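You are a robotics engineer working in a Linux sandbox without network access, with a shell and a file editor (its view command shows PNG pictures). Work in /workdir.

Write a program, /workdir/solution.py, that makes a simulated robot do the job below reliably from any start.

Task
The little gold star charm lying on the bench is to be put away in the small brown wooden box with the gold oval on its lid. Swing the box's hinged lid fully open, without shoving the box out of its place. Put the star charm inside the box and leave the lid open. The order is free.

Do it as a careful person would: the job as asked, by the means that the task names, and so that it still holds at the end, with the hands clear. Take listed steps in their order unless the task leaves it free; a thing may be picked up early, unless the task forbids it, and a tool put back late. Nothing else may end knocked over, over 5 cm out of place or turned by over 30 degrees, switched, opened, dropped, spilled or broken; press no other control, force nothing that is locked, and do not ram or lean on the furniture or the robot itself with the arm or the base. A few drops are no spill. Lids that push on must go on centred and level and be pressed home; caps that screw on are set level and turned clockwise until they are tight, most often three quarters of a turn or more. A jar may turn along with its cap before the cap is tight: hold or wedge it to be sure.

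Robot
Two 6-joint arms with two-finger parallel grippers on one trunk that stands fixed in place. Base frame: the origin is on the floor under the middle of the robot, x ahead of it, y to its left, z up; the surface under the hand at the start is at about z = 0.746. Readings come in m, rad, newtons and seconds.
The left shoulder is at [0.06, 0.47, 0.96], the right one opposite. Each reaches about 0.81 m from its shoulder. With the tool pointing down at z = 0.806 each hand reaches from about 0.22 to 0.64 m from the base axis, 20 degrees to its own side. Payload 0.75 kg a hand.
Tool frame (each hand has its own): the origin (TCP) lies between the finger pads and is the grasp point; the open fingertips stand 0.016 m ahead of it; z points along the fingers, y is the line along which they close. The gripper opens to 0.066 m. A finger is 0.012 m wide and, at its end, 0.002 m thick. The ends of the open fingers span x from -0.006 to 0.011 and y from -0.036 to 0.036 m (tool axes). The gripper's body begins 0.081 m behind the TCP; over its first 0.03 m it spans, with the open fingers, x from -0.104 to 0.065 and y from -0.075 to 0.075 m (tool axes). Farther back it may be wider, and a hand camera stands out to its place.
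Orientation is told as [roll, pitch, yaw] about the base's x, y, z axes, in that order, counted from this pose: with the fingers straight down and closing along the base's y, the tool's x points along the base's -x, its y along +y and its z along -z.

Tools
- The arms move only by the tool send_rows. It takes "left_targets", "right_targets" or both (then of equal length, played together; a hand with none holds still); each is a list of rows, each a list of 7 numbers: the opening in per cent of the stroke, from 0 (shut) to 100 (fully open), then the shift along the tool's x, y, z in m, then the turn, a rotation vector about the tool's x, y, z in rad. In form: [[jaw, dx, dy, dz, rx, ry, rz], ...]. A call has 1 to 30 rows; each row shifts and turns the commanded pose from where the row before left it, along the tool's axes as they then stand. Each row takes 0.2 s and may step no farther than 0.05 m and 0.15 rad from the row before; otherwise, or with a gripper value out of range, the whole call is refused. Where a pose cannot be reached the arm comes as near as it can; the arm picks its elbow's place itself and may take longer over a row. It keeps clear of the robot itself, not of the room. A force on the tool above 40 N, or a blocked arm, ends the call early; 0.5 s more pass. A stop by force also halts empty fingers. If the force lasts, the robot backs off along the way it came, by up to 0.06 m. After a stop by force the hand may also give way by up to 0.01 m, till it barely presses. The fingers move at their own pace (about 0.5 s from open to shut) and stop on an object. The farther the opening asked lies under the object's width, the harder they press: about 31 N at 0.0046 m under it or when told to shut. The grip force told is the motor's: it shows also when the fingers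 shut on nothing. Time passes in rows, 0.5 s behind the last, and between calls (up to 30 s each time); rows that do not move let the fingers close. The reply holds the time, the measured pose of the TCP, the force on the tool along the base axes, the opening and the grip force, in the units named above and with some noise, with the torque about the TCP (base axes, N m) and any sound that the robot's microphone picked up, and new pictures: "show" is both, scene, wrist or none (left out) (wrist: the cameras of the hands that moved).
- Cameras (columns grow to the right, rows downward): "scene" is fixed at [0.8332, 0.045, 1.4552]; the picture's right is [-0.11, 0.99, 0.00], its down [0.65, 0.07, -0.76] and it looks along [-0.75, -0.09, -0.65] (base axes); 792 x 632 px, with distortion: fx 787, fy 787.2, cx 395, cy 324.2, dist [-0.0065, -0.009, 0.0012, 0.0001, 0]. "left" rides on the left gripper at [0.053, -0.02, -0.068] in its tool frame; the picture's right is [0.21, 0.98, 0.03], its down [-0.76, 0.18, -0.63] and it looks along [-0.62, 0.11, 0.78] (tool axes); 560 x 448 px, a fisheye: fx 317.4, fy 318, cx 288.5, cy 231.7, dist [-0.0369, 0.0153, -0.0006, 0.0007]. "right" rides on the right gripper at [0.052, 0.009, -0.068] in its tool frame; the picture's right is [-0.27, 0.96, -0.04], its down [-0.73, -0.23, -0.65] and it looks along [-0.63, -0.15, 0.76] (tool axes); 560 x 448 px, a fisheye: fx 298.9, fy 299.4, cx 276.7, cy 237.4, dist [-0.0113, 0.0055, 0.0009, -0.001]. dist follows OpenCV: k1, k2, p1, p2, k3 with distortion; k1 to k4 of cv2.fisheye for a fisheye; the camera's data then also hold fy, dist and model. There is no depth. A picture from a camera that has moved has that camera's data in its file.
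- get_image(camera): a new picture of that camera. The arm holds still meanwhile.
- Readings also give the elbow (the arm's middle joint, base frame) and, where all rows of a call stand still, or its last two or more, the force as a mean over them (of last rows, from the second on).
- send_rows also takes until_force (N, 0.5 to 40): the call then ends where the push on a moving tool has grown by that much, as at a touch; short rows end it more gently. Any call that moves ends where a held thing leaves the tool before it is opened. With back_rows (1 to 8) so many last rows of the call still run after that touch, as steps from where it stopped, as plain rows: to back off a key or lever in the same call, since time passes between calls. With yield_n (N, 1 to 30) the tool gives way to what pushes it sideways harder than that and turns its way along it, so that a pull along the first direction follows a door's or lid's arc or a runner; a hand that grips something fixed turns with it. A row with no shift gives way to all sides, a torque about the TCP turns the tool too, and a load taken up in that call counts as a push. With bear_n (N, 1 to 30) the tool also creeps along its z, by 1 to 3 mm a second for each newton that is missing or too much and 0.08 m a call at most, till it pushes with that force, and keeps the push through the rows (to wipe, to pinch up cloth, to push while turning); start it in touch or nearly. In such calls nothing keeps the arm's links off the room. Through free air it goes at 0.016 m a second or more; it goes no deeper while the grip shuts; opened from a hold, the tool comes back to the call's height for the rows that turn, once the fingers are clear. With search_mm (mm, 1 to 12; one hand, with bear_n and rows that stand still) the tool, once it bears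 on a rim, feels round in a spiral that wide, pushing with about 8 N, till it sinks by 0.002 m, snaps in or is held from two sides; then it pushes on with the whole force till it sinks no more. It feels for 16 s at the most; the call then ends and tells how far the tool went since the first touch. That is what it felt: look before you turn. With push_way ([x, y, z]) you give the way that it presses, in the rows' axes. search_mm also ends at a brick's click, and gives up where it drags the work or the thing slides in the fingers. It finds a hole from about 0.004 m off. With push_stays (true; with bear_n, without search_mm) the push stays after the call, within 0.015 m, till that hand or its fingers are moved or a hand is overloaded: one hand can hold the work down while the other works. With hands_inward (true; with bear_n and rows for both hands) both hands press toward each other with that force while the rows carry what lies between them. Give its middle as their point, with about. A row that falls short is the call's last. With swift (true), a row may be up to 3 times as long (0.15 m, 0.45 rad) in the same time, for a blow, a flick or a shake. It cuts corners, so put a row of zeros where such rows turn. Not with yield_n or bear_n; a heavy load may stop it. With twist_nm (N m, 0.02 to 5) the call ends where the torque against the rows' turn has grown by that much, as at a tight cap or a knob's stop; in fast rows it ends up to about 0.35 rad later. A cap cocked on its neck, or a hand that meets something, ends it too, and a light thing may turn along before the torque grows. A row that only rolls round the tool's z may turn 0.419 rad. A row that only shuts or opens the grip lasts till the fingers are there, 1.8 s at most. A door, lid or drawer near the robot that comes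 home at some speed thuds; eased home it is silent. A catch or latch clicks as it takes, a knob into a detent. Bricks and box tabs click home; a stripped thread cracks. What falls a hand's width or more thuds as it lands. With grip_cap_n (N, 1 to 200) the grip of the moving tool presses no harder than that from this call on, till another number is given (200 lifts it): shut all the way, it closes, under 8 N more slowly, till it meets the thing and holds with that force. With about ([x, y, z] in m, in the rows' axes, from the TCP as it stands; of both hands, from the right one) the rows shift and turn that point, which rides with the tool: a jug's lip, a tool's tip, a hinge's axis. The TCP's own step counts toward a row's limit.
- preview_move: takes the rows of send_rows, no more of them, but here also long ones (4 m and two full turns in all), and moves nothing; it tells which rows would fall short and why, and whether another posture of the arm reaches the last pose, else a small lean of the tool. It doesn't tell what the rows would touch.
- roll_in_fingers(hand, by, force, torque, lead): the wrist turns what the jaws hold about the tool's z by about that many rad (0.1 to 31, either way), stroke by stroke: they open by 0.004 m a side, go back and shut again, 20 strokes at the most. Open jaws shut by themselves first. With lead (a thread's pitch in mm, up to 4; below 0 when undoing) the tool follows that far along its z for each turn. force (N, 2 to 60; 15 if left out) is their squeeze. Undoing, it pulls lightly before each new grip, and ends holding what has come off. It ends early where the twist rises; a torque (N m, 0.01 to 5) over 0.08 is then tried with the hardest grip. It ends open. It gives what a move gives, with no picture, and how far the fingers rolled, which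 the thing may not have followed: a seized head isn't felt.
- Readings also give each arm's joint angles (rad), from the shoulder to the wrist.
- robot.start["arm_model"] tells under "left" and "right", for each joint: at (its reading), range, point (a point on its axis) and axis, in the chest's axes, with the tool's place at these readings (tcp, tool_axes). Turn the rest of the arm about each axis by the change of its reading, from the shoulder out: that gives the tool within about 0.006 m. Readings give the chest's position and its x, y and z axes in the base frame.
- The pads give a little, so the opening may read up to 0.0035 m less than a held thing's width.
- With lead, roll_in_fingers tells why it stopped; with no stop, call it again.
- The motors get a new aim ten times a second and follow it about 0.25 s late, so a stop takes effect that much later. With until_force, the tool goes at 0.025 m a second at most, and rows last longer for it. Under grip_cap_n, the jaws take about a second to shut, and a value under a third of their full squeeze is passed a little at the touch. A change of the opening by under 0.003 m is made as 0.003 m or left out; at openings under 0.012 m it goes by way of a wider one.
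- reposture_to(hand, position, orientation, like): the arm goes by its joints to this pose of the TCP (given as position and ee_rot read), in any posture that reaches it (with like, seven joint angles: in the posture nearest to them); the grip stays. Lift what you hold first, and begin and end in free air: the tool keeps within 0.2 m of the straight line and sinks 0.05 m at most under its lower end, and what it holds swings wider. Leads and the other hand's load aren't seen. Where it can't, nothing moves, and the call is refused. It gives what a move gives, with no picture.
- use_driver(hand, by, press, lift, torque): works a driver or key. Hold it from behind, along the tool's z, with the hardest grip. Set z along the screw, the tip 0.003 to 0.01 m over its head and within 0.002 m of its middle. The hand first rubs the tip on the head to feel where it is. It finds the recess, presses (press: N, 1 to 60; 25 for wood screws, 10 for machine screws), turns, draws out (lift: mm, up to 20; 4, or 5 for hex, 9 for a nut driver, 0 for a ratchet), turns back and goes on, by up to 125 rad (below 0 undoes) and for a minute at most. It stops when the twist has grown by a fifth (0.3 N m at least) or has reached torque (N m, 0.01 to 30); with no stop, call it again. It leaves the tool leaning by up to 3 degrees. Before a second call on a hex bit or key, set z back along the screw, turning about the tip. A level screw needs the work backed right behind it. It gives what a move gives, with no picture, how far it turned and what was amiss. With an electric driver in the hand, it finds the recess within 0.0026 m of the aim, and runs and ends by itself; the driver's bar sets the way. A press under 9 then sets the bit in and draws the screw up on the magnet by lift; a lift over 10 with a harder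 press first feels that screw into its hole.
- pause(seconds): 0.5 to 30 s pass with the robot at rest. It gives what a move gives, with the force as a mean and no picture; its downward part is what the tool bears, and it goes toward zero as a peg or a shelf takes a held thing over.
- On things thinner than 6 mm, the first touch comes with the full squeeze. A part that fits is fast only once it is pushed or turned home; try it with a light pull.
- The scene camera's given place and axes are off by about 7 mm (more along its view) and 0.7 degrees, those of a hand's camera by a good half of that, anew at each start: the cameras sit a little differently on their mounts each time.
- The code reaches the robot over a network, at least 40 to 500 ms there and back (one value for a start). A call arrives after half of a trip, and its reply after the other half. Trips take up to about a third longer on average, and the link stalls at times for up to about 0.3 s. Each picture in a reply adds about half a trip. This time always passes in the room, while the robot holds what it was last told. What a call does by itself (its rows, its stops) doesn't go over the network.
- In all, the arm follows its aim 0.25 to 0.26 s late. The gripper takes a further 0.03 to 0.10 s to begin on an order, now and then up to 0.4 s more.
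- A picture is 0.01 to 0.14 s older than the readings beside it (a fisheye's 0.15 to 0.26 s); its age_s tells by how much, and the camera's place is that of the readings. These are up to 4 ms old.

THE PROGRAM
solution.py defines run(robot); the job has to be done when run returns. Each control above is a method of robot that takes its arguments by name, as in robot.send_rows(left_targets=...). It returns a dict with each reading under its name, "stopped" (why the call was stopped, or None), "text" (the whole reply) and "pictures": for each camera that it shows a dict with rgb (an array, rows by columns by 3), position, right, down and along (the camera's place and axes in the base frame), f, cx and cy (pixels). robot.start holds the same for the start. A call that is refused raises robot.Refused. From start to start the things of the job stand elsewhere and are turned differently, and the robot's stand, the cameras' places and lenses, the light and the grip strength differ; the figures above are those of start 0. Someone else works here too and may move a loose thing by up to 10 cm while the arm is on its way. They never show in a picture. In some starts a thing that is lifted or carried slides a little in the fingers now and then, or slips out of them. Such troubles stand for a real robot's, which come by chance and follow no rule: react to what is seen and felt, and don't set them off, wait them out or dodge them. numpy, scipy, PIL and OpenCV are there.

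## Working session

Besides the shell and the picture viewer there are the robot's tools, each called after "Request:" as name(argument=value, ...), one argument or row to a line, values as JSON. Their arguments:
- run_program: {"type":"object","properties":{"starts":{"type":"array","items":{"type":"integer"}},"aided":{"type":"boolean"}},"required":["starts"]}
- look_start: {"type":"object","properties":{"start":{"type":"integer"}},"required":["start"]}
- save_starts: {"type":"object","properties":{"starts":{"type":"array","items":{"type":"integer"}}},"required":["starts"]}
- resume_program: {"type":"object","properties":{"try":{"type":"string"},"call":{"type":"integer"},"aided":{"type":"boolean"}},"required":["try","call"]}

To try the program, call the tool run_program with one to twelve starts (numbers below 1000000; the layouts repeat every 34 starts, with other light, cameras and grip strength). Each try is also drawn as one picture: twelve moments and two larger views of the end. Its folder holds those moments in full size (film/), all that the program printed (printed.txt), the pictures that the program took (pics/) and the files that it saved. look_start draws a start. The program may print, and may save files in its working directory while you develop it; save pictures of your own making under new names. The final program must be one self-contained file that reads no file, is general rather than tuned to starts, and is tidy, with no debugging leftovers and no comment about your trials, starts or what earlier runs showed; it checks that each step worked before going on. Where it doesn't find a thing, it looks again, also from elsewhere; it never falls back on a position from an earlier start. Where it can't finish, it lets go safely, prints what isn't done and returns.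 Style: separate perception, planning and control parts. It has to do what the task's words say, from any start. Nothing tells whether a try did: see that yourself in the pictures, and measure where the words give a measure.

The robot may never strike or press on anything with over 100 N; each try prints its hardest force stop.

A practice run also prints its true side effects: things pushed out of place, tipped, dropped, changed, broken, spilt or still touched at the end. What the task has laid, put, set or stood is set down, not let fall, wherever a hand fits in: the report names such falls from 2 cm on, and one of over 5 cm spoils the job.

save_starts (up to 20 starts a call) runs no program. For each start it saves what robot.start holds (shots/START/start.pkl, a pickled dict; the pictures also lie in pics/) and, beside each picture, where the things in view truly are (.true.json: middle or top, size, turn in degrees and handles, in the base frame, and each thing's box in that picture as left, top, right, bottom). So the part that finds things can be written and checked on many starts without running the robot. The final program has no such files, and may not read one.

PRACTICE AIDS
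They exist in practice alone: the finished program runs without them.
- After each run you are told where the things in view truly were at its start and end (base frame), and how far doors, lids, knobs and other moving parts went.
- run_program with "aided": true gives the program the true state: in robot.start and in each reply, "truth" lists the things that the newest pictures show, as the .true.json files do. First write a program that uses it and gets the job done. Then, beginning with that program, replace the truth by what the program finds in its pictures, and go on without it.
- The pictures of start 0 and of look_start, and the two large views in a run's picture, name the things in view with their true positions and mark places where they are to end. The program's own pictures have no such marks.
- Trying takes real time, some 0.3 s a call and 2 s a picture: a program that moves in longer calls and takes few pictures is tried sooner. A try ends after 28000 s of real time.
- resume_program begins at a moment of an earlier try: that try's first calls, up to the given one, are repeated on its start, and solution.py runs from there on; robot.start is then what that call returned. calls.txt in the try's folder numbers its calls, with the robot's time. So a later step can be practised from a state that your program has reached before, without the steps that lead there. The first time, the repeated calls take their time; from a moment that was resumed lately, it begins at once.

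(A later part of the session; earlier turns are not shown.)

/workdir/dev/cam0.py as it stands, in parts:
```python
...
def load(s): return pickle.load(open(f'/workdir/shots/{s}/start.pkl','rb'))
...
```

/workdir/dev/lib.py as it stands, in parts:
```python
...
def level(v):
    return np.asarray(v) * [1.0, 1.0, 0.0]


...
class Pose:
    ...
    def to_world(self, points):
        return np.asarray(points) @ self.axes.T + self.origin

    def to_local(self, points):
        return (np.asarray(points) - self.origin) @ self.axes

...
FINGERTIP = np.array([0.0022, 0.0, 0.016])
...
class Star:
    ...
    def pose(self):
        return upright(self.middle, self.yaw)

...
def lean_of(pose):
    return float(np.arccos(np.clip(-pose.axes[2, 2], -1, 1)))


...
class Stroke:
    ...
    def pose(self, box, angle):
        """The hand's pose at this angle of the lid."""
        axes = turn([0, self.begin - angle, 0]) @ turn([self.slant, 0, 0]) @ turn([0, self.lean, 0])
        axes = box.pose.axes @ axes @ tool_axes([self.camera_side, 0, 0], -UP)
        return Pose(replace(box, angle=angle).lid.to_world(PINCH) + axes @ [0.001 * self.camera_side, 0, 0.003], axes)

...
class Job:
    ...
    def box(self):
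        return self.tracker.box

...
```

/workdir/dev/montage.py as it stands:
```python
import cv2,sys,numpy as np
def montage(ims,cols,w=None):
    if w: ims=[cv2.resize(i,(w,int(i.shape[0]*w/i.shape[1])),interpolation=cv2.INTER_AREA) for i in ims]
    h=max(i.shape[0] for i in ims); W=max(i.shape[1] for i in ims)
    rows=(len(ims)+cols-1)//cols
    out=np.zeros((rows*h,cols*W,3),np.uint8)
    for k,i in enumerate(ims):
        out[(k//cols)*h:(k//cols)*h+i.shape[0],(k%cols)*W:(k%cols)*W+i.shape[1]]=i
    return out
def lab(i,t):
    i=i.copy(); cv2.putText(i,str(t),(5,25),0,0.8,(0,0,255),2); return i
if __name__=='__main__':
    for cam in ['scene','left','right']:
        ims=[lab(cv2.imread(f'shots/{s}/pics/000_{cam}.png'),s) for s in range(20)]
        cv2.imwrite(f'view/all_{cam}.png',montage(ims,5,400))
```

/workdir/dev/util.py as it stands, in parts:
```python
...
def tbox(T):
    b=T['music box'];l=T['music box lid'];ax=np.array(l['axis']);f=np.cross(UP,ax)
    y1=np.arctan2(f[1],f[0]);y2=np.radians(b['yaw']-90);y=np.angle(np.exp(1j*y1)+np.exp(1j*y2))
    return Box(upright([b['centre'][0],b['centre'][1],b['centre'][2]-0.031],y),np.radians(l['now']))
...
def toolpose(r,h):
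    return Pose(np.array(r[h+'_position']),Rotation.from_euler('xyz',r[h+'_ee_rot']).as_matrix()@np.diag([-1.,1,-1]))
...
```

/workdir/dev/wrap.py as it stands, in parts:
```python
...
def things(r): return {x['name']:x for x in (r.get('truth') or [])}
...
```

```bash
cd /workdir; cat src/10_picture.py src/11_fingers.py src/14_track.py; cat dev/wrap.py dev/sum.sh dev/sl.py; ls; ls runs 2>/dev/null | tail -20
```

```text
# ================================================================ perception

WORLD = Pose(np.zeros(3), np.eye(3))
PLATFORM = Block(WORLD, np.array([-0.3, -0.62, 0.7]), np.array([0.19, 0.62, 0.838]))  # the robot's own
BENCH_Z = 0.75  # rough height of the bench; the hand cameras measure the true one
BENCH_LOW, BENCH_HIGH = np.array([0.17, -0.45]), np.array([0.60, 0.45])  # the part searched


class Picture:
    """A picture with its camera and its colour maps (relative to the bench's colour)."""

    def __init__(self, data):
        axes = Rotation.from_matrix(np.column_stack([data["right"], data["down"], data["along"]]))
        self.pose = Pose(np.array(data["position"], float), axes.as_matrix())
        self.focal = np.array([data["f"], data.get("fy", data["f"])])
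        self.centre = np.array([data["cx"], data["cy"]])
        self.fisheye = data.get("model") == "fisheye"
        self.dist = np.array(data.get("dist", np.zeros(5)), float)
        self.size = np.array(data["rgb"].shape[1::-1])
        self.hidden = np.zeros(data["rgb"].shape[:2], np.float32)

        raw = cv2.GaussianBlur(np.asarray(data["rgb"], np.float32), (0, 0), 0.8)
        bench = self._bench_colour(raw)
        self.gleam = raw[..., :2].mean(2) / (raw[..., :2].mean(2).max() + 1e-3)  # 1 is the picture's own white
        self.glare = cv2.erode((raw.min(2) > 249).astype(np.float32), np.ones((7, 7), np.uint8))
        self.rgb = raw / bench
        self.light = self.rgb.mean(2)
        log = np.log(self.rgb + 0.06)
        self.yellow, self.red = log[..., 1] - log[..., 2], log[..., 0] - log[..., 1]
        blue_lack = np.minimum(3 * np.log(bench[2] / (raw[..., 2] + 1)), 0.3)  # stands in where red is overexposed
        self.red = np.where(raw[..., 0] > 251, np.maximum(self.red, blue_lack), self.red)
        patch = np.ones((5, 5), np.uint8)
        even = cv2.morphologyEx(self.light, cv2.MORPH_GRADIENT, patch) < 0.14
        pale = (np.hypot(self.yellow, self.red) < 0.1) & (self.light > 0.45)
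        self.bare = cv2.erode((even & pale).astype(np.float32), patch)

    def _bench_colour(self, raw):
        grid = np.stack(np.meshgrid(np.arange(0.24, 0.52, 0.008), np.arange(-0.4, 0.4, 0.008), BENCH_Z), -1)
        pixels = self.project(grid.reshape(-1, 3))
        pixels = pixels[self.inside(pixels)].astype(int)
        colours = raw[pixels[:, 1], pixels[:, 0]] if len(pixels) > 30 else raw[::8, ::8].reshape(-1, 3)
        darkest = colours.min(1)
        return np.median(colours[darkest >= 0.75 * np.percentile(darkest, 92)], axis=0) + 1e-3

    def seen_from(self, pose):
        """The same picture, with the camera taken to stand at this pose."""
        other = copy.copy(self)
        other.pose = pose
        return other

    def without(self, *blocks):
        """The same picture, with these blocks and their fringes counted as hidden."""
        other = copy.copy(self)
        other.hidden = self.hidden.copy()
        for block in blocks:
            outline = self.outline_of(block).astype(np.int32)
            cv2.polylines(cv2.fillConvexPoly(other.hidden, outline, 1), [outline], True, 1, 12)
        return other

    def outline_of(self, block):
        corners = block.corners()
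        return cv2.convexHull(self.project((corners[:, None] + corners[None]).reshape(-1, 3) / 2).astype(np.float32))

    def _distort(self, x, y):
        if self.fisheye:
            r2 = x * x + y * y
            gain = 1 + r2 * np.polyval(self.dist[3::-1], r2)
            return np.stack([x * gain, y * gain], -1)
        k1, k2, p1, p2, k3 = self.dist
        r2 = np.minimum(x * x + y * y, 1.0)
        gain = 1 + r2 * (k1 + r2 * (k2 + r2 * k3))
        return np.stack([x * gain + 2 * p1 * x * y + p2 * (r2 + 2 * x * x),
                         y * gain + 2 * p2 * x * y + p1 * (r2 + 2 * y * y)], -1)

    def project(self, points):
        x, y, z = np.moveaxis(self.pose.to_local(points), -1, 0)
        if self.fisheye:
            r = np.hypot(x, y) + 1e-12
            scale = np.arctan2(r, z) / r
        else:
            scale = 1 / np.maximum(z, 1e-3)
        return self._distort(x * scale, y * scale) * self.focal + self.centre

    def ray(self, pixel):
        wanted = (np.asarray(pixel, float) - self.centre) / self.focal
        xy = wanted.copy()
        for _ in range(8):
            xy += wanted - self._distort(*xy)
        r = np.linalg.norm(xy) + 1e-12
        way = np.r_[xy * np.sin(r) / r, np.cos(r)] if self.fisheye else np.r_[xy, 1.0]
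        return self.pose.axes @ unit(way)

    def on_level(self, pixel, z):
        """The point at height z that shows at this pixel."""
        ray = self.ray(pixel)
        return self.pose.origin + ray * (z - self.pose.origin[2]) / min(ray[2], -1e-3)

    def pixels_per_metre(self, point):
        return self.focal[0] / np.linalg.norm(point - self.pose.origin)

    def inside(self, pixels):
        ok = ((pixels >= 3) & (pixels <= self.size - 4)).all(-1)
        if self.fisheye:
            ok &= np.linalg.norm(pixels - self.centre, axis=-1) < 0.52 * self.size[0]
        return ok

    def shows(self, pixels):
        return self.inside(pixels) & (sample(self.hidden, pixels) < 0.5)


def sample(image, pixels):
    """Interpolated values of an image at an array of pixels."""
    grid = np.asarray(pixels, np.float32).reshape(-1, pixels.shape[-2], 2)
    values = cv2.remap(image, grid, None, cv2.INTER_LINEAR, borderMode=cv2.BORDER_REPLICATE)
    return values.reshape(pixels.shape[:-1] + image.shape[2:])


def unproven(pictures, points):
    """The share of the points that no picture shows to lie in free air, with bare bench behind them."""
    pixels = [picture.project(points) for picture in pictures]
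    return 1 - np.max([sample(p.bare, at) * p.shows(at) for p, at in zip(pictures, pixels)], axis=0).mean()


@dataclass
class Edges:
    """Points on a model's edges, each with the edge's direction, its outer side and its kind."""
    points: np.ndarray
    along: np.ndarray
    outward: np.ndarray
    kinds: np.ndarray

    def __getitem__(self, keep):
        return Edges(self.points[keep], self.along[keep], self.outward[keep], self.kinds[keep])

    @staticmethod
    def of(points, along, outward, kind):
        return Edges(points, np.broadcast_to(along, points.shape), np.broadcast_to(outward, points.shape),
                     np.full(len(points), kind))

    @staticmethod
    def join(parts):
        return Edges(*(np.concatenate([getattr(p, name) for p in parts])
                       for name in ("points", "along", "outward", "kinds")))

    def in_picture(self, picture):
        """Their pixels and the outward normals there."""
        pixels = picture.project(self.points)
        along = unit(picture.project(self.points + 1e-4 * self.along) - pixels)
        normals = along[:, ::-1] * [1, -1]
        outward = picture.project(self.points + 1e-4 * self.outward) - pixels
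        return pixels, normals * np.sign((normals * outward).sum(1, keepdims=True))


def seek_edges(picture, edges, strength_of, reach):
    """Search across each edge point for the picture's edge.

    Gives the pixels found, the normals, the distances and the strengths (1 and more is a clear edge).
    """
    pixels, normals = edges.in_picture(picture)
    steps = np.linspace(-reach, reach, 41)

    def across(image, offset):
        return sample(image, pixels[:, None] + normals[:, None] * (steps + offset)[None, :, None])

    strength = strength_of(across, edges.kinds)
    best = (strength * np.exp(-0.5 * (steps / reach) ** 2)).argmax(1)
    peak = strength[np.arange(len(best)), best] * (np.abs(steps[best]) < reach)
    return pixels + normals * steps[best][:, None], normals, steps[best], peak


def robust_fit(misses_of, weights, state, spread, scale):
    """The state that makes the misses (pixels) small, held near zero by its expected spread."""
    for _ in range(4):
        misses = misses_of(state)
        slopes = np.column_stack([(misses_of(state + 1e-3 * step) - misses) / 1e-3 for step in np.diag(spread)])
        w = weights / (1 + (misses / scale) ** 2) ** 2 / scale ** 2 / 4
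        state = state - spread * np.linalg.solve(slopes.T @ (slopes * w[:, None]) + np.eye(len(state)),
                                                 slopes.T @ (w * misses) + state / spread)
    return state


# ---- the fingers, in the tool frame; y counts from the pad outward

FINGERTIP = np.array([0.0022, 0.0, 0.016])
FINGER_END = np.array([[0.0072, 0.0021, 0.016], [0.0072, 0.0001, 0.016],
                       [-0.0027, 0.0001, 0.016], [-0.0027, 0.0021, 0.016]])
FINGER_FLARE = np.array([[0.197, 0.437, -1], [0.197, 0.1, -1], [-0.356, 0.1, -1], [-0.356, 0.437, -1]])


def finger_section(width, side, back):
    """The four corners of a finger's cross-section so far behind its end."""
    return (FINGER_END + back * FINGER_FLARE + [0, width / 2, 0]) * [1, side, 1]


def finger_edges(width):
    parts = []
    for side in (-1, 1):
        end, rear = finger_section(width, side, 0), finger_section(width, side, 0.03)
        for a, b, count, outward in ((rear[0], end[0], 16, [1.0, 0, 0]), (end[1], end[2], 8, [0, -side, 0.0]),
                                     (end[2], rear[2], 16, [0, -side, 0.0])):
            parts.append(Edges.of(a + np.linspace(0.1, 0.9, count)[:, None] * (b - a), unit(b - a), outward, "finger"))
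    return Edges.join(parts)


def fit_camera_mount(picture, width):
    """Where a hand camera truly sits, from how it sees the fingers; the picture is in the tool frame.

    Gives the camera's pose and the share of the fingers' outline that agrees with it.
    """
    edges, given = finger_edges(width), picture.pose

    def contrast(shift):
        pixels, normals = edges.in_picture(picture.seen_from(given.shifted(shift)))
        outer, inner = (sample(picture.light, pixels + k * normals) for k in (4, -4))
        return np.mean((outer - inner) / (outer + inner + 0.1))

    def strength_of(across, _):
        return (across(picture.light, 1) - across(picture.light, -1)) / 0.08

    shift = max(itertools.product(np.arange(-0.012, 0.0121, 0.002), repeat=3), key=contrast)
    state, spread = np.r_[shift, 0, 0, 0], np.array([0.004] * 3 + [0.004] * 3)
    for reach in (8, 5, 3, 2):
        found, normals, _, strength = seek_edges(picture.seen_from(given.nudged(state)), edges, strength_of, reach)

        def misses_of(step):
            return ((picture.seen_from(given.nudged(step)).project(edges.points) - found) * normals).sum(1)

        weights = np.clip(strength, 0, 1)
        state = robust_fit(misses_of, weights, state, spread, 0.45 * reach)
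    return given.nudged(state), float(np.mean(weights * (np.abs(misses_of(state)) < 1.0)))


def finger_mask(picture, width):
    """Where the fingers hide the view; the picture is in the tool frame."""
    mask = np.zeros(picture.hidden.shape, np.uint8)
    for side, back in itertools.product((-1, 1), np.arange(0, 0.075, 0.005)):
        corners = np.vstack([finger_section(width, side, back), finger_section(width, side, back + 0.005)])
        cv2.fillConvexPoly(mask, cv2.convexHull(picture.project(corners).astype(np.int32)), 1)
    return cv2.dilate(mask, cv2.getStructuringElement(cv2.MORPH_ELLIPSE, (9, 9))).astype(np.float32)


# ---- keeping track

ZERO_SPREAD = [0.025, 0.015, 0.015, 0.07, 0.04, 0.04]  # how far each joint may stand from its reading


class BoxTracker:
    """A Kalman filter over the box's place and the joints' true zeros, fed by the hand cameras."""

    def __init__(self, models):
        self.models, self.box, self.calibrated = models, None, set()
        self.covariance = np.diag(np.r_[ZERO_SPREAD, ZERO_SPREAD, 0, 0, 0.01, 0] ** 2)

    def restart(self, seen):
        """Begin from a sighting from afar."""
        place = level(seen.pose.origin) + (self.box or seen).pose.origin * UP
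        self.box = replace(seen, pose=upright(place, seen.yaw))
        self.covariance += np.diag(np.r_[np.zeros(12), 0.012, 0.012, 0, 0.015] ** 2)

    def update(self, hand, joints, seen):
        model, first = self.models[hand], 6 * HANDS.index(hand)
        middle = Pose(seen.pose.to_local(seen.lid.to_world(LID[1] * [0.5, 0, 1])), np.eye(3))
        in_hand = model.pose_at(joints).inverse() @ seen.pose @ middle
        place, drift = self.box.pose, [0.002, 0.002, 0.0005, 0.015]
        allowed = 1.0 if hand in self.calibrated else 4.0
        if (np.linalg.norm(level(seen.pose.origin - place.origin)) > 0.012 * allowed
                or seen.front @ self.box.front < np.cos(0.08 * allowed)):
            place, drift = upright(level(seen.pose.origin) + place.origin * UP, seen.yaw), [0.1, 0.1, 0.0005, 0.5]
        self.covariance += np.diag(np.r_[np.full(12, 0.0015), drift] ** 2)
        whitening = np.linalg.inv(np.linalg.cholesky(self.covariance))

        def place_after(step):
            return place.nudged(np.r_[step[12:15], 0, 0, step[15]])

        def misses(step):
            by_hand, by_box = model.pose_at(joints + step[first:first + 6]) @ in_hand, place_after(step) @ middle
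            return np.r_[whitening @ step, (by_hand.origin - by_box.origin) / 0.0004,
                         rotvec_of(by_hand.axes @ by_box.axes.T) / 0.01]

        fit = least_squares(misses, np.zeros(16), method="lm")
        self.covariance = np.linalg.inv(fit.jac.T @ fit.jac)
        for each, change in zip(HANDS, fit.x[:12].reshape(2, 6)):
            self.models[each].zeros += change
        self.box = replace(seen, pose=place_after(fit.x))
        self.calibrated.add(hand)




# ------------------------------------------------ development wrapper
import pickle,traceback,sys,time
LOG=[];OUT=open('out.txt','w');ARMS={}
np.set_printoptions(suppress=True,linewidth=220,precision=1)
def say(*a): print(*a,file=OUT,flush=True)
def things(r): return {x['name']:x for x in (r.get('truth') or [])}
def tstr(r):
    T=things(r);ex=''
    if 'music box lid' in T: ex+=f" lid {T['music box lid']['now']}"
    if 'music box' in T: ex+=f" box {T['music box']['centre']} {T['music box']['yaw']} t{T['music box']['tilt']}"
    if 'star charm' in T: ex+=f" star {T['star charm']['centre']} t{T['star charm']['tilt']}"
    return ex
def caller():
    n=[];f=sys._getframe(2)
    while f and f.f_code.co_name not in('run','main','real_run'):
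        if f.f_code.co_name not in ('_play','_send','follow','dsend','dfollow'): n.append(f.f_code.co_name)
        f=f.f_back
    return '<'.join(n[:3])
class Spy:
    def __init__(s,r): s.r=r;s.start=r.start;s.Refused=r.Refused
    def __getattr__(s,n):
        def f(**kw):
            r=getattr(s.r,n)(**kw);LOG.append(dict(call=n,kw=kw,r=r,tag=caller()))
            odd=[k for k in r if ' ' in k and 'joints allow' not in k and not k.startswith('stop') and not k.startswith(('left_','right_','chest'))]
            if r.get('stopped') or odd or 'heard' in r: say('   !!',len(LOG),str(r.get('stopped'))[:60],[(k,r[k]) for k in odd],r.get('heard'))
            return r
        return f
_s,_f,_l=Arm._send,Arm.follow,Arm.look
def dsend(s,aims,**kw):
    ok=_s(s,aims,**kw);e=LOG[-1];e.update(h=s.hand,aim=s.aim,q=s.joints,pose=(s.pose.origin,s.pose.axes));r=e['r']
    g=s.__dict__.pop('goal',None)
    say(len(LOG),s.hand[0],e['tag'],'at',s.pose.origin*1e3,'' if g is None else f'miss {(s.model.forward(s.joints).origin-s.model.forward(g).origin)*1e3}','w',round(s.width*1e3,1),'F',np.array(r[s.hand+'_force']).round(0),tstr(r))
    return ok
def dfollow(s,route,free=True): s.goal=route[-1];return _f(s,route,free)
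def dlook(s,*a,**k):
    p=_l(s,*a,**k);LOG[-1].update(h=s.hand,cam=(p.pose.origin,p.pose.axes),mount=(s.camera.origin,s.camera.axes),width=s.width,hidden=p.hidden.astype(bool),pose=(s.pose.origin,s.pose.axes));return p
Arm._send,Arm.follow,Arm.look=dsend,dfollow,dlook
_u=BoxTracker.update
def dupd(s,hand,joints,b):
    box=s.box;_u(s,hand,joints,b)
    say('   sight',len(LOG),hand,round(b.score,2),(b.pose.origin-box.pose.origin)*1e3,np.degrees(rotvec_of(b.pose.axes@box.pose.axes.T)),'lid',np.degrees(b.angle).round(1),'box',s.box.pose.origin*1e3,np.degrees(s.box.yaw).round(1),tstr(LOG[-1]['r']))
    LOG[-1]['box']=(b.pose.origin,b.pose.axes,b.angle)
BoxTracker.update=dupd
def spy_on(owner,name,show):
    f=owner[name] if isinstance(owner,dict) else getattr(owner,name)
    def g(*a,**k):
        t=time.process_time();v=f(*a,**k);t=time.process_time()-t
        say('   k',name,len(LOG),show(v,*a),f'cpu{t:.0f}' if t>1.5 else '');return v
    owner.__setitem__(name,g) if isinstance(owner,dict) else setattr(owner,name,g)
spy_on(Job,'tab_height',lambda v,j,a:f"{v*1e3:.1f} w {a.width*1e3:.1f} tq {a.torque@j.box.front:.1f} Fz {a.load[2]:.0f} {tstr(LOG[-1]['r'])}")
spy_on(globals(),'plan_stroke',lambda v,*a:v)
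spy_on(globals(),'plan_unlatch',lambda v,*a:v and v[0])
spy_on(globals(),'plan_grip',lambda v,*a:v)
spy_on(globals(),'plan_relay',lambda v,*a:v)
spy_on(globals(),'lid_would_bar',lambda v,*a:v)
spy_on(globals(),'star_in_box',lambda v,*a:v)
spy_on(globals(),'slit_depth',lambda v,p,b:f"{v:.2f} facing {unit(p.pose.origin-b.tab)@b.front:.2f} a {np.degrees(b.angle):.1f} {tstr(LOG[-1]['r'])}")
spy_on(globals(),'refind_star',lambda v,p,s:v and f"{v.middle*1e3} d {(v.middle-s.middle)[:2]*1e3} {np.degrees(v.yaw-s.yaw):.0f} {v.score:.2f}")
spy_on(Job,'locate_star',lambda v,j:j.star and f"{j.star.middle*1e3} {j.star.score:.2f}")
spy_on(Job,'pick_star',lambda v,j:f"w {j.arms[j.grip.hand].width*1e3:.1f}")
_fb=fit_box
def fit_box(p,g,s):
    b=_fb(p,g,s)
    if sys._getframe(1).f_code.co_name=='carry_lid': say('   k held',len(LOG),f'{b.score:.2f} guess {np.degrees(g.angle):.1f} seen {np.degrees(b.angle):.1f}',tstr(LOG[-1]['r']))
    return b
_si=Setback.__init__
def dsi(s,*a): _si(s,*a);say('   !! Setback',len(LOG),*a)
Setback.__init__=dsi
real_run=run
def run(robot):
    t=time.process_time()
    try: real_run(Spy(robot))
    except Exception: say(traceback.format_exc());print('EXC')
    finally:
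        say('cpu',round(time.process_time()-t,1));pickle.dump(dict(start=robot.start,log=LOG),open('log.pkl','wb'))
for d in "$@"; do echo "== $d $(grep -c . $d/out.txt) lines; $(grep -c plan_unlatch $d/out.txt) unlatch; $(grep -c plan_stroke $d/out.txt) strokes; $(grep -c plan_grip $d/out.txt) grips; $(grep -c plan_relay $d/out.txt) relays; maxtilt $(grep -o ' t[0-9]* star' $d/out.txt | sort -V | tail -1)"; grep -e '!!' -e Error $d/out.txt | cut -c1-140; grep -o 'lid [0-9.]* box .* star .*' $d/out.txt | tail -1 | sed 's/.* lid/lid/'; done
from util import *
for d in sorted(glob.glob('runs/03[5-9]*')+glob.glob('runs/0[4-9]*')):
    try: D=pickle.load(open(d+'/log.pkl','rb'))
    except FileNotFoundError: continue
    L=D['log'];out=[];t0=None
    for i,e in enumerate(L):
        if e['call']!='send_rows': continue
        h='left' if 'left_targets' in e['kw'] else 'right';r=e['r'];w=r[h+'_width']
        if e['tag'].startswith('set_jaws<pick_star') and .018<w<.031: t0=r['clock'];path=0;hh=h;continue
        if t0 is None or h!=hh: continue
        if 'left the tool' in str(r['stopped']) and e['kw'][h+'_targets'][0][0]==0:
            out.append(f"SLIP {r['clock']-t0:.0f}s {e['tag'].split('<')[0]} z{r[h+'_position'][2]:.2f}");t0=None
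        elif e['kw'][h+'_targets'][0][0]>0: out.append(f"ok {r['clock']-t0:.0f}s");t0=None
    if any('SLIP' in o for o in out): print(d[5:],out)
    else: print(d[14:] if out else '',end=' ')
__pycache__
dev
old
pics
runs
shots
solution.py
src
start0
view
052_start25
052_start33
053_start31
053_start33
053_start65
053_start67
054_start137
054_start138
054_start139
054_start142
054_start146
054_start150
054_start151
054_start153
054_start155
054_start159
054_start161
054_start162
056_start147
056_start155
```

```bash
cd /workdir; python dev/sl.py 2>&1 | tail -30; echo; cat runs/056_start147/printed.txt runs/056_start155/printed.txt; ls runs/056_start147; df -h . | tail -1
```

```text
0 5 035_start7 ['SLIP 11s travel z0.87', 'SLIP 10s travel z0.87', 'ok 23s']
036_start10 ['SLIP 2s glide z0.81', 'SLIP 3s glide z0.83', 'SLIP 10s travel z0.88']
 17  036_start3 ['SLIP 24s glide z0.80', 'ok 23s']
 037_start10 ['SLIP 9s travel z0.88', 'ok 24s']
  6 1 038_start14 ['ok 24s', 'ok 26s', 'SLIP 10s travel z0.87']
2 1 039_start14 ['SLIP 25s glide z0.76', 'SLIP 13s limber z0.88']
 19 11 12 13 16 18 4 8 9 1 12 15 2 39 041_start41 ['SLIP 4s glide z0.85', 'ok 26s']
35 36 042_start37 ['ok 36s', 'SLIP 21s limber z0.88']
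40 44 48 49 51  53 23 53 53 54 55 56 57 71 78 87 42 53 69 70 82 83 103 105 050_start116 ['ok 28s', 'SLIP 3s glide z0.82', 'ok 28s']
69 90 91 25 052_start33 ['SLIP 22s glide z0.86']
31 33 65 67 137 138 139 142 146  151 153  054_start159 ['SLIP 91s travel z0.94']
161 162 056_start147 ['SLIP 14s travel z0.92']
056_start155 ['SLIP 14s travel z0.87', 'SLIP 14s travel z0.88']

Setback: the right hand was stopped: stopped in row 25 (right hand): the held thing left the tool; the commanded pose is now the measured one.
Setback: no hand reaches the star.
Setback: no hand reaches the star.
Setback: no hand reaches the star.
Setback: no hand reaches the star.
Not done: the star is not in the box.
Setback: the left hand was stopped: stopped in row 18 (left hand): the held thing left the tool; the commanded pose is now the measured one.
Setback: the left hand was stopped: stopped in row 26 (left hand): the held thing left the tool; the commanded pose is now the measured one.
Setback: the star is nowhere to be seen.
Setback: the star is nowhere to be seen.
Setback: the star is nowhere to be seen.
Setback: the star is nowhere to be seen.
Not done: the star is not in the box.
calls.txt
film
film.png
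log.pkl
out.txt
pics
printed.txt
solution.py
/dev/vda        252G  9.2G   73G  12% /
```

```bash
cd /workdir; cat src/12_box.py; cat dev/util.py dev/v.py
```

```text
# ---- the box. Its frame stands on the bench under its middle, with x toward the tab.
#      The lid's frame lies in the hinge.

BODY = np.array([-0.0425, -0.06, 0.0]), np.array([0.0425, 0.06, 0.062])
HINGE = np.array([-0.0425, 0.0, 0.064])
LID = np.array([0.0, -0.0602, -0.002]), np.array([0.0853, 0.0602, 0.0083])
TAB = np.array([0.085, -0.007, 0.0]), np.array([0.095, 0.007, 0.004])
WALL, FLOOR = 0.005, 0.03
FIGURE = np.array([-0.013, -0.015, FLOOR]), np.array([0.013, 0.015, 0.057])  # stands in the box's middle
OVAL = np.array([0.0225, 0.036])
DOT = np.array([0.0062, 0.0066])
ROUNDING = {"body": 0.0006, "lid": 0.0033, "tab": 0.001}
FULLY_OPEN = np.radians(100)


@dataclass(frozen=True)
class Box:
    pose: Pose
    angle: float  # of the lid
    score: float = 0.0  # share of the model's edges that the picture bore out

    @property
    def front(self):
        return self.pose.axes[:, 0]

    @property
    def side(self):
        return self.pose.axes[:, 1]

    @property
    def lid(self):
        return self.pose @ Pose(HINGE, turn([0, -self.angle, 0]))

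    @property
    def tab(self):
        return self.lid.to_world((TAB[0] + TAB[1]) / 2)

    @property
    def yaw(self):
        return np.arctan2(self.front[1], self.front[0])

    @property
    def opened(self):
        return replace(self, angle=FULLY_OPEN)

    def blocks(self):
        lid = self.lid
        return {"body": Block(self.pose, *BODY), "lid": Block(lid, *LID), "tab": Block(lid, *TAB)}

    def nudged(self, step):
        return Box(self.pose.nudged(step), self.angle + step[6])


def outline_edges(block, eye, rounding, spacing, kind):
    """Points on the outline of a cuboid with rounded edges."""
    low, high = block.low + rounding, block.high - rounding
    local_eye = block.pose.to_local(eye)
    facing = np.array([local_eye < low, local_eye > high])
    parts = []
    for k, a, b in itertools.product(range(3), (0, 1), (0, 1)):
        i, j = (k + 1) % 3, (k + 2) % 3
        if facing[a, i] == facing[b, j]:
            continue
        count = max(1, int((high[k] - low[k]) / spacing))
        points = np.empty((count, 3))
        points[:, i], points[:, j] = (low, high)[a][i], (low, high)[b][j]
        points[:, k] = low[k] + (high[k] - low[k]) * (np.arange(count) + 0.5) / count
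        outward = unit(np.cross(np.eye(3)[k], points[0] - local_eye))
        outward *= np.sign(outward @ (points[0] - (low + high) / 2))
        parts.append(Edges.of(block.pose.to_world(points + rounding * outward), block.pose.axes[:, k],
                              block.pose.axes @ outward, kind))
    return Edges.join(parts)


def inlay_edges(lid, radii, count, kind):
    """Points on a gold ellipse in the middle of the lid's top."""
    t = np.arange(count) * 2 * np.pi / count
    outward = np.column_stack([radii[0] * np.cos(t), radii[1] * np.sin(t), 0 * t])
    along = np.column_stack([-radii[0] * np.sin(t), radii[1] * np.cos(t), 0 * t])
    middle = [(LID[0][0] + LID[1][0]) / 2, 0, LID[1][2]]
    return Edges.of(lid.to_world(outward + middle), unit(along) @ lid.axes.T, unit(outward) @ lid.axes.T, kind)


def box_edges(picture, box):
    """The edges of the box that this picture should show."""
    eye, blocks, lid = picture.pose.origin, box.blocks(), box.lid
    parts = []
    for name, block in blocks.items():
        edges = outline_edges(block, eye, ROUNDING[name], 0.002 if name == "tab" else 0.004, name)
        beside = edges.points + 0.002 * edges.outward
        keep = np.ones(len(beside), bool)
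        for other in blocks.keys() - {name}:
            keep &= blocks[other].entry(eye, beside) > (1.02 if name == "tab" else 1e3)
        parts.append(edges[keep])
    if unit(lid.to_local(eye) - LID[1] * [0.5, 0, 1])[2] > 0.25:
        parts += [inlay_edges(lid, OVAL, 48, "oval"), inlay_edges(lid, DOT, 12, "dot")]
    edges = Edges.join(parts)
    return edges[picture.shows(picture.project(edges.points)) & (PLATFORM.entry(eye, edges.points) > 1)]


def box_edge_strength(picture, box):
    """How to tell the box's edges: wood against the rest, gold lines on wood, the tab's rim."""
    green = np.ascontiguousarray(picture.rgb[..., 1:].mean(2))
    line = max(2.0, 0.0015 * picture.pixels_per_metre(box.lid.origin))

    def strength_of(across, kinds):
        contrast = np.linalg.norm(across(picture.rgb, 1) - across(picture.rgb, -1), axis=-1)
        sharp = np.sqrt(contrast / 0.05)
        wood = np.clip((across(picture.red, -2.5) - across(picture.red, 2.5)) / 0.08, 0, 1)
        oval = (across(green, 0) - np.maximum(across(green, -line), across(green, line))) / 0.03
        dot = (across(green, -1) - across(green, 1)) / 0.04
        kinds = kinds[:, None]
        return np.select([kinds == "oval", kinds == "dot", kinds == "tab"], [oval, dot, sharp], wood * sharp)

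    return strength_of


def fit_box(picture, guess, spread):
    """Pull a guess of the box onto the picture's edges."""
    state = np.zeros(7)
    strength_of = box_edge_strength(picture, guess)
    close_up = picture.pixels_per_metre(guess.tab) > 2800
    for reach in (26, 18) * int(close_up) + (12, 8, 5, 3, 2.5):
        box = guess.nudged(state)
        edges = box_edges(picture, box)
        if len(edges.points) < 25:
            return replace(guess, score=0.0)
        found, normals, _, strength = seek_edges(picture, edges, strength_of, reach)
        on_body = (edges.kinds == "body")[:, None]
        local = np.where(on_body, box.pose.to_local(edges.points), box.lid.to_local(edges.points))

        def misses_of(step):
            moved = guess.nudged(step)
            points = np.where(on_body, moved.pose.to_world(local), moved.lid.to_world(local))
            return ((picture.project(points) - found) * normals).sum(1)

        weights = np.clip(strength, 0, 1)
        state = robust_fit(misses_of, weights, state, spread, 0.45 * reach)
    expected = len(weights) + 10 - 0.7 * sample(picture.glare, picture.project(edges.points)).sum()
    score = (weights * np.exp(-0.5 * (misses_of(state) / 1.2) ** 2)).sum() / expected
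    box = guess.nudged(state)
    return replace(box, score=float(score + min(0.0, box.angle + 0.03)))


def wood_map(picture, shrink):
    """A small map: +1 on wood, -1 on other things, about 0 where the robot or glare may hide the box."""
    wood = np.clip((picture.red - 0.11) / 0.05, -1, 1)
    wood[picture.glare > 0.5] = -0.1
    wood[((picture.light < 0.33) & (wood < 0.5)) | (picture.hidden > 0.5)] = 0
    return cv2.resize(wood, None, fx=1 / shrink, fy=1 / shrink, interpolation=cv2.INTER_AREA)


def slide_onto_wood(picture, wood, shrink, box, slack):
    """Move a guess across the view, by up to slack (m), to where its silhouette covers most wood."""
    middle = box.pose.to_world([0, 0, 0.05])
    room = int(min(slack * picture.pixels_per_metre(middle), 150) / shrink) + 1
    shape = np.zeros((wood.shape[0] + 2 * room, wood.shape[1] + 2 * room), np.uint8)
    for name in ("body", "lid"):
        outline = picture.outline_of(box.blocks()[name]) / shrink + room - 0.4
        cv2.fillConvexPoly(shape, (16 * outline).astype(np.int32), 1, shift=4)
    x, y, w, h = cv2.boundingRect(shape)
    if w == 0:
        return -np.inf, box
    window = np.pad(wood, 2 * room)[y:y + h + 2 * room, x:x + w + 2 * room]
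    cover = cv2.matchTemplate(window, shape[y:y + h, x:x + w].astype(np.float32), cv2.TM_CCORR)
    _, best, _, place = cv2.minMaxLoc(cover)
    pixel = picture.project(middle) + (np.array(place) - room) * shrink
    moved = picture.pose.origin + picture.ray(pixel) * np.linalg.norm(middle - picture.pose.origin)
    if abs(moved[2] - middle[2]) > 0.01 and picture.ray(pixel)[2] < -0.6:
        moved = picture.on_level(pixel, middle[2])
    return best, replace(box, pose=box.pose.shifted(moved - middle))


def best_box(picture, guesses, slack, spread, tries):
    """The best fit from the first guess and from those whose silhouettes suit the picture most."""
    shrink = 4 if picture.fisheye else 2
    wood = wood_map(picture, shrink)
    slid = sorted((slide_onto_wood(picture, wood, shrink, g, slack) for g in guesses), key=lambda s: -s[0])
    fits = [fit_box(picture, box, spread) for box in guesses[:1] + [box for _, box in slid[:tries]]]
    return max(fits, key=lambda box: box.score, default=None)


def brass_evidence(picture, box):
    """How clearly the tab and the crank's knob stand out where this guess has them; below zero if they are missing."""
    blocks = box.blocks()
    evidence = 0.0
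    for frame, middle in ((box.lid, [0.0915, 0, 0.003]), (box.pose, [0.066, 0.019, 0.03])):
        points = frame.to_world(np.array(middle) + np.outer([-0.016, 0.016, -0.003, 0, 0.003], [0, 1, 0]))
        pixels = picture.project(points)
        covered = min(blocks[name].entry(picture.pose.origin, points[3]) for name in ("body", "lid")) < 1
        if picture.shows(pixels).all() and not covered:
            gold = sample(picture.yellow - picture.red, pixels)
            evidence += np.clip(gold[2:].max() - gold[:2].min() - 0.13, -0.1, 0.2)
    return evidence


def right_way_round(picture, box, spread, trust=0.0):
    """A shut box has the same outline from both sides: choose the side that has the tab."""
    if box.angle > 0.35:
        return box
    turned = fit_box(picture, Box(box.pose @ upright(np.zeros(3), np.pi), 0.0), spread)
    gain = turned.score + brass_evidence(picture, turned) - box.score - brass_evidence(picture, box)
    return turned if gain > trust else box


def slit_depth(picture, box):
    """How much darker than its banks (0 to 1) the seam is between the lid and the box's front."""
    seam = np.stack(np.meshgrid(BODY[1][0], np.linspace(-0.052, 0.052, 27), np.linspace(0.054, 0.076, 45)), -1)[:, 0]
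    pixels = picture.project(box.pose.to_world(seam))
    light = cv2.blur(sample(picture.rgb, pixels)[..., 0], (5, 1)) + 0.02
    banks = np.minimum(np.maximum.accumulate(light, 1), np.maximum.accumulate(light[:, ::-1], 1)[:, ::-1])
    depths = 1 - (light / banks).min(1)[picture.shows(pixels).all(1)]
    return float(np.median(depths)) if len(depths) else 0.0


def box_spread(tilt, lid=0.25):
    """How far off a guess may be, given the doubt (rad) about the camera's tilt and the lid's angle."""
    return np.array([0.03, 0.03, 0.015, tilt, tilt, 0.2, lid])


def upright(origin, yaw):
    return Pose(np.asarray(origin, float), turn(yaw * UP))


def on_bench(point):
    return bool((point[:2] > BENCH_LOW).all() and (point[:2] < BENCH_HIGH).all())


def find_box(picture, spread, yaws, angles):
    """Search the whole picture for the box, near one of these yaws and with its lid near one of these angles."""
    mask = cv2.morphologyEx((picture.red > 0.12).astype(np.uint8), cv2.MORPH_OPEN, np.ones((5, 5), np.uint8))
    _, _, stats, middles = cv2.connectedComponentsWithStats(mask)
    guesses = []
    for area, pixel in zip(stats[1:, cv2.CC_STAT_AREA], middles[1:]):
        middle = picture.on_level(pixel, BENCH_Z + 0.04)
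        if on_bench(middle) and area > 0.003 * picture.pixels_per_metre(middle) ** 2:
            guesses += [Box(upright(middle - 0.04 * UP, yaw), angle) for yaw in yaws for angle in angles]
    return best_box(picture, guesses, 0.04, spread, 16)


def discover_box(picture):
    """Find the box with nothing known of it."""
    spread = box_spread(0.07 if picture.fisheye else 0.01)
    fits = [find_box(picture, spread, np.radians(np.arange(0, 360, 12)), angles)
            for angles in ((0.03, 0.25), (0.6, 1.1, FULLY_OPEN))]
    box = max(filter(None, fits), key=lambda box: box.score, default=None)
    return right_way_round(picture, box, spread) if box and box.score > 0.4 else None


def aligned_with(picture, box):
    """The picture with its camera shifted so that the box shows where it is known to be."""
    seen = refind_box(picture, box, box_spread(0.01, 0.04))
    if seen is None or np.linalg.norm(box.pose.origin - seen.pose.origin) > 0.04:
        return picture
    return picture.seen_from(picture.pose.shifted(box.pose.origin - seen.pose.origin))


def refind_box(picture, box, spread):
    """Look for the box where it last was, else in the whole picture."""
    guesses = [box.nudged(np.array([0, 0, rise, 0, 0, yaw, 0]))
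               for yaw in (0, -0.08, 0.08) for rise in (0, -0.012, 0.012)]
    seen = best_box(picture, guesses, 0.05, spread, 4)
    enough = 0.52 - 0.4 * picture.glare.mean()
    if seen.score < enough:
        seen = find_box(picture, spread, box.yaw + np.linspace(-1.2, 1.2, 13), [box.angle])
    return seen if seen and seen.score >= enough else None


import sys,pickle,json,time,glob;sys.path.insert(0,'/workdir/dev')
import lib;from lib import *
from montage import *
from cam0 import load,truth
from exp_base import things
np.set_printoptions(suppress=True,linewidth=200,precision=2)
def tbox(T):
    b=T['music box'];l=T['music box lid'];ax=np.array(l['axis']);f=np.cross(UP,ax)
    y1=np.arctan2(f[1],f[0]);y2=np.radians(b['yaw']-90);y=np.angle(np.exp(1j*y1)+np.exp(1j*y2))
    return Box(upright([b['centre'][0],b['centre'][1],b['centre'][2]-0.031],y),np.radians(l['now']))
def cmp(b,t):
    return f"d {(b.pose.origin-t.pose.origin)*1e3} rot {np.degrees(rotvec_of(b.pose.axes@t.pose.axes.T))} lid {np.degrees(b.angle):.1f}/{np.degrees(t.angle):.1f} sc {b.score:.2f}"
def draw(pic,rgb,edges,z=2,half=None,mid=None):
    im=cv2.resize(np.ascontiguousarray(rgb[...,::-1]),None,fx=z,fy=z,interpolation=cv2.INTER_CUBIC)
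    uv=pic.project(edges.points if hasattr(edges,'points') else edges)
    for u in uv: cv2.circle(im,tuple(((u+.5)*z-.5).round().astype(int)),1,(0,255,0),-1)
    if half:
        m=(((uv.min(0)+uv.max(0))/2 if mid is None else mid)*z).astype(int);im=cv2.copyMakeBorder(im,half,half,half,half,0)[m[1]:m[1]+2*half,m[0]:m[0]+2*half]
    return im
def toolpose(r,h):
    return Pose(np.array(r[h+'_position']),Rotation.from_euler('xyz',r[h+'_ee_rot']).as_matrix()@np.diag([-1.,1,-1]))
def mount(r,h):
    p=Picture(r['pictures'][h]);tp=toolpose(r,h);g=tp.inverse()@p.pose
    m,sc=fit_camera_mount(p.seen_from(g),r[h+'_width']);return m,sc,g
def handpic(r,h,m):
    p=Picture(r['pictures'][h]);p.hidden=finger_mask(p.seen_from(m),r[h+'_width']);p.pose=toolpose(r,h)@m;return p
def filedata(f):
    j=json.load(open(f+'.json'));j['rgb']=cv2.imread(f+'.png')[...,::-1].copy();return j
def candidates(p,z,*a):
    stars=[];o=lib.fit_star
    def spy(*b):
        v=o(*b);stars.append((v,b[2]));return v
    lib.fit_star=spy;lib.find_star(p,z,0,*a);lib.fit_star=o
    return sorted(stars,key=lambda v:-v[0].score)
def patch(data,p,m,r=.04,c=.0004): return np.ascontiguousarray(sample(data['rgb'],p.project(plane_grid(m[:2]-r,m[:2]+r,m[2],c)))[...,::-1])
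# usage: v.py run:call ...
from util import *
ims=[]
for a in sys.argv[1:]:
    d,i=a.split(':');D=pickle.load(open(glob.glob('runs/'+d.replace('_','_start'))[0]+'/log.pkl','rb'))
    for k in i.split(','):
        for p in D['log'][int(k)-1]['r']['pictures'].values(): ims.append(np.ascontiguousarray(p['rgb'][...,::-1]))
n=min(4,len(ims));cv2.imwrite('view/a.png',montage(ims,n,min(560,1400//n)))
```

```bash
cd /workdir; cat > dev/sl4.py <<'E'
from util import *
for d in sorted(glob.glob('runs/03[5-9]*')+glob.glob('runs/0[4-9]*')):
    try: D=pickle.load(open(d+'/log.pkl','rb'))
    except FileNotFoundError: continue
    L=D['log']
    for i,e in enumerate(L):
        if e['call']!='send_rows': continue
        h='left' if 'left_targets' in e['kw'] else 'right';r=e['r']
        if 'left the tool' in str(r['stopped']) and e['kw'][h+'_targets'][0][0]==0:
            tip=toolpose(r,h).to_world(FINGERTIP);land=None;box=None
            for f in L[i+1:i+14]:
                T=things(f['r']) if f['r'].get('truth') else {}
                if 'star charm' in T and f['r'].get('pictures'): land=T['star charm'];break
            for f in L[i::-1]:
                T=things(f['r']) if f['r'].get('truth') else {}
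                if 'music box' in T and 'music box lid' in T: box=tbox(T);break
            print(d[5:],e['tag'][:30],'tip',(tip*1e3).round(),'lean',round(lean_of(toolpose(r,h)),2),'inbox',box and (box.pose.to_local(tip)*1e3).round(),'land',land and (land['centre'],land['tilt'],(box.pose.to_local(land['centre'])*1e3).round(),round(np.linalg.norm(level(tip-land['centre']))*1e3)))
E
python dev/sl4.py; cat dev/p5.py
```

```text
035_start7 travel<travel<home_in tip [357. 164. 859.] lean 0.36 inbox [ 27. -28. 112.] land ([0.269, 0.147, 0.75], 0, array([   6., -116.,    3.]), 90)
035_start7 travel<travel<home_in tip [306. 129. 859.] lean 0.52 inbox [ 38. -89. 112.] land ([0.296, 0.167, 0.75], 180, array([ -1., -83.,   3.]), 39)
036_start10 glide<pick_star<g tip [369. -82. 791.] lean 0.47 inbox [ 89. 201.  37.] land ([0.36, -0.068, 0.757], 0, array([ 91., 185.,   3.]), 16)
036_start10 glide<pick_star<g tip [340. -66. 815.] lean 0.3 inbox [108. 174.  61.] land ([0.351, -0.064, 0.757], 0, array([ 97., 178.,   3.]), 11)
036_start10 travel<travel<home_in tip [336. 148. 869.] lean 0.3 inbox [ 20. -21. 115.] land ([0.357, 0.188, 0.795], 90, array([-16., -48.,  41.]), 45)
036_start3 glide<lay_star_down<deliver_st tip [306. -24. 788.] lean 0.19 inbox [-174.   -4.   34.] land ([0.315, -0.032, 0.757], 0, array([-182.,  -12.,    3.]), 12)
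037_start10 travel<travel<home_in tip [357.  45. 867.] lean 0.34 inbox [ 47.  85. 113.] land ([0.367, 0.046, 0.757], 0, array([37., 87.,  3.]), 10)
038_start1 glide<swing_lid<open_lid tip [366.  -1. 850.] lean 0.22 inbox [ 40. -10.  96.] land ([0.398, -0.161, 0.757], 0, array([  49., -173.,    3.]), 163)
038_start14 travel<travel<lay_star_down tip [ 288. -125.  855.] lean 0.03 inbox [-184.    6.  112.] land ([0.268, -0.132, 0.746], 0, array([-203.,   15.,    3.]), 21)
039_start14 glide<touch_down<lay_star_down tip [ 317. -134.  746.] lean 0.31 inbox [-168.  -23.    3.] land None
039_start14 limber<home_in<deliver_star tip [410.  31. 868.] lean 0.38 inbox [ 13.  34. 125.] land ([0.399, 0.027, 0.774], 0, array([ 2., 39., 31.]), 12)
041_start41 glide<pick_star<g tip [ 409. -163.  838.] lean 0.13 inbox [ 343. -117.   91.] land ([0.308, -0.188, 0.75], 180, array([ 323., -219.,    3.]), 104)
042_start37 limber<home_in<deliver_star tip [346. 160. 867.] lean 0.41 inbox [  8. -43. 113.] land ([0.265, 0.161, 0.785], 0, array([ 7., 38., 31.]), 81)
046_start78 set_jaws<pick_star<g tip [377. -93. 763.] lean 0.46 inbox [ 84. 216.   9.] land ([0.382, -0.099, 0.757], 0, array([ 82., 223.,   3.]), 8)
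050_start103 glide<carry_lid<swing_lid tip [369.   3. 839.] lean 0.17 inbox [ 40. -10.  85.] land ([0.398, -0.161, 0.757], 0, array([  40., -177.,    3.]), 167)
050_start116 glide<pick_star<g tip [ 298. -115.  802.] lean 0.46 inbox [-165.   -0.   59.] land ([0.297, -0.129, 0.746], 0, array([-176.,  -10.,    3.]), 14)
052_start33 glide<recover tip [332. 203. 846.] lean 0.4 inbox [  8.  43. 102.] land ([0.31, 0.24, 0.777], 11, array([22.,  2., 33.]), 43)
054_start159 travel<travel<view_from_above tip [288.  30. 928.] lean 0.25 inbox [-20. -18. 179.] land ([0.227, 0.08, 0.788], 90, array([31., 42., 39.]), 79)
056_start147 travel<travel<lay_star_down tip [ 353. -130.  900.] lean 0.14 inbox [-38. -76. 152.] land ([0.275, -0.144, 0.751], 180, array([-86., -13.,   3.]), 79)
056_start155 travel<travel<lay_star_down tip [281.  -9. 860.] lean 0.2 inbox [-153.   65.  108.] land ([0.396, -0.003, 0.755], 0, array([-175.,  -48.,    3.]), 115)
056_start155 travel<travel<home_in tip [277. 156. 868.] lean 0.32 inbox [ 13.  30. 116.] land None
from util import *
import lib_old
from multiprocessing import Pool
def state(s):
    st=load(s);T={}
    for f in glob.glob(f'shots/{s}/**/*.true.json',recursive=True):
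        j=json.load(open(f));j=j['things'] if isinstance(j,dict) else j
        T.update({x['name']:x for x in j})
    M={h:ArmModel(st,h,mount(st,h)[0].origin) for h in HANDS}
    return st,T,M
def one(s):
    st,T,M=state(s);box=tbox(T);p0=Picture(st['pictures']['scene']);p=aligned_with(p0,box);c=np.array(T['star charm']['centre'])
    s0,star=star_on_bench(p0,box),star_on_bench(p,box)
    if star is None: return f'{s} star hidden'
    t=time.time();cs=[min(best_grip(m,star,b,[p])[1] for m in M.values()) for b in (box,box.opened)];t=time.time()-t
    g=plan_grip(M,star,box,[p],[],6.)
    if g is None: return f"{s} NO GRIP {star.middle*1e3} {star.score:.2f} true {c*1e3} box {box.pose.origin*1e3} {np.degrees(box.yaw):.0f} {cs}"
    held=g.star_in_hand()
    rel=[plan_release(M[h],box.opened,held if h==g.hand else None) for h in HANDS];old=[lib_old.plan_release(M[h],box.opened,held if h==g.hand else None)[1] for h in HANDS]
    out=f"{s} err {1e3*np.linalg.norm((s0.middle-c)[:2]):.0f}>{1e3*np.linalg.norm((star.middle-c)[:2]):.0f} grip {g.hand[0]} {cs[0]:.1f}/{cs[1]:.1f} t{t:.0f} rel {rel[0][1]:.1f} {rel[1][1]:.1f} old {old[0]:.1f} {old[1]:.1f}"
    if cs[1]>cs[0]+3: r=plan_relay(M,g,box.opened,[p]);out+=f' RELAY {r and r.middle}'
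    return out
if __name__=='__main__':
  with Pool(4) as P: print('\n'.join(P.map(one,range(34))))
```

```bash
cd /workdir; tail -n 90 solution.py | grep -n -B3 -A8 'lid_would_bar' | head -30; ls dev/*.py | tr '\n' ' '; cat dev/sub.py; grep -n "lid_would_bar" dev/*.py | grep -v lib | head
```

```text
63-spy_on(globals(),'plan_unlatch',lambda v,*a:v and v[0])
64-spy_on(globals(),'plan_grip',lambda v,*a:v)
65-spy_on(globals(),'plan_relay',lambda v,*a:v)
66:spy_on(globals(),'lid_would_bar',lambda v,*a:v)
67-spy_on(globals(),'star_in_box',lambda v,*a:v)
68-spy_on(globals(),'slit_depth',lambda v,p,b:f"{v:.2f} facing {unit(p.pose.origin-b.tab)@b.front:.2f} a {np.degrees(b.angle):.1f} {tstr(LOG[-1]['r'])}")
69-spy_on(globals(),'refind_star',lambda v,p,s:v and f"{v.middle*1e3} d {(v.middle-s.middle)[:2]*1e3} {np.degrees(v.yaw-s.yaw):.0f} {v.score:.2f}")
70-spy_on(Job,'locate_star',lambda v,j:j.star and f"{j.star.middle*1e3} {j.star.score:.2f}")
71-spy_on(Job,'pick_star',lambda v,j:f"w {j.arms[j.grip.hand].width*1e3:.1f}")
72-_fb=fit_box
73-def fit_box(p,g,s):
74-    b=_fb(p,g,s)
--
84-    except Exception: say(traceback.format_exc());print('EXC')
85-    finally:
86-        say('cpu',round(time.process_time()-t,1));pickle.dump(dict(start=robot.start,log=LOG),open('log.pkl','wb'))
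87:_lwb=lid_would_bar;_N=[0]
88:def lid_would_bar(*a):
89-    _N[0]+=1
90-    return _lwb(*a) or _N[0]==1
dev/a1.py dev/arm1.py dev/b1.py dev/b2.py dev/bd.py dev/cal.py dev/cam0.py dev/ck.py dev/col.py dev/crank.py dev/crops.py dev/dims.py dev/ds.py dev/e1.py dev/e10.py dev/e11.py dev/e12.py dev/e13.py dev/e14.py dev/e15.py dev/e2.py dev/e3.py dev/e4.py dev/e5.py dev/e6.py dev/e7.py dev/e8.py dev/e9.py dev/ed.py dev/exp_base.py dev/fb.py dev/fitfinger.py dev/fl.py dev/fl2.py dev/fr.py dev/fs.py dev/g1.py dev/g2.py dev/g3.py dev/g4.py dev/g5.py dev/g6.py dev/g7.py dev/g8.py dev/gl.py dev/h1.py dev/hp.py dev/ik0.py dev/ik1.py dev/ik2.py dev/jb.py dev/kin0.py dev/kp.py dev/la.py dev/lb.py dev/ld.py dev/lib.py dev/lib_old.py dev/montage.py dev/p1.py dev/p2.py dev/p3.py dev/p4.py dev/p5.py dev/plat.py dev/q.py dev/r1.py dev/rt.py dev/rt2.py dev/s1.py dev/s10.py dev/s11.py dev/s12.py dev/s2.py dev/s3.py dev/s4.py dev/s5.py dev/s6.py dev/s7.py dev/s8.py dev/s9.py dev/sl.py dev/sl2.py dev/sl3.py dev/sl4.py dev/stiff.py dev/sub.py dev/t1.py dev/t2.py dev/t3.py dev/t4.py dev/th.py dev/tips.py dev/tq.py dev/tq2.py dev/tw.py dev/util.py dev/v.py dev/wrap.py def sub(f,a,b):
    f='/workdir/src/'+f if '/' not in f else f
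    s=open(f).read();assert a in s,(f,a);open(f,'w').write(s.replace(a,b))
def cut(f,a,b,new):
    f='/workdir/src/'+f if '/' not in f else f
    s=open(f).read();i=s.index(a);j=s.index(b,i) if b else len(s);open(f,'w').write(s[:i]+new+s[j:])
dev/wrap.py:57:spy_on(globals(),'lid_would_bar',lambda v,*a:v)
```

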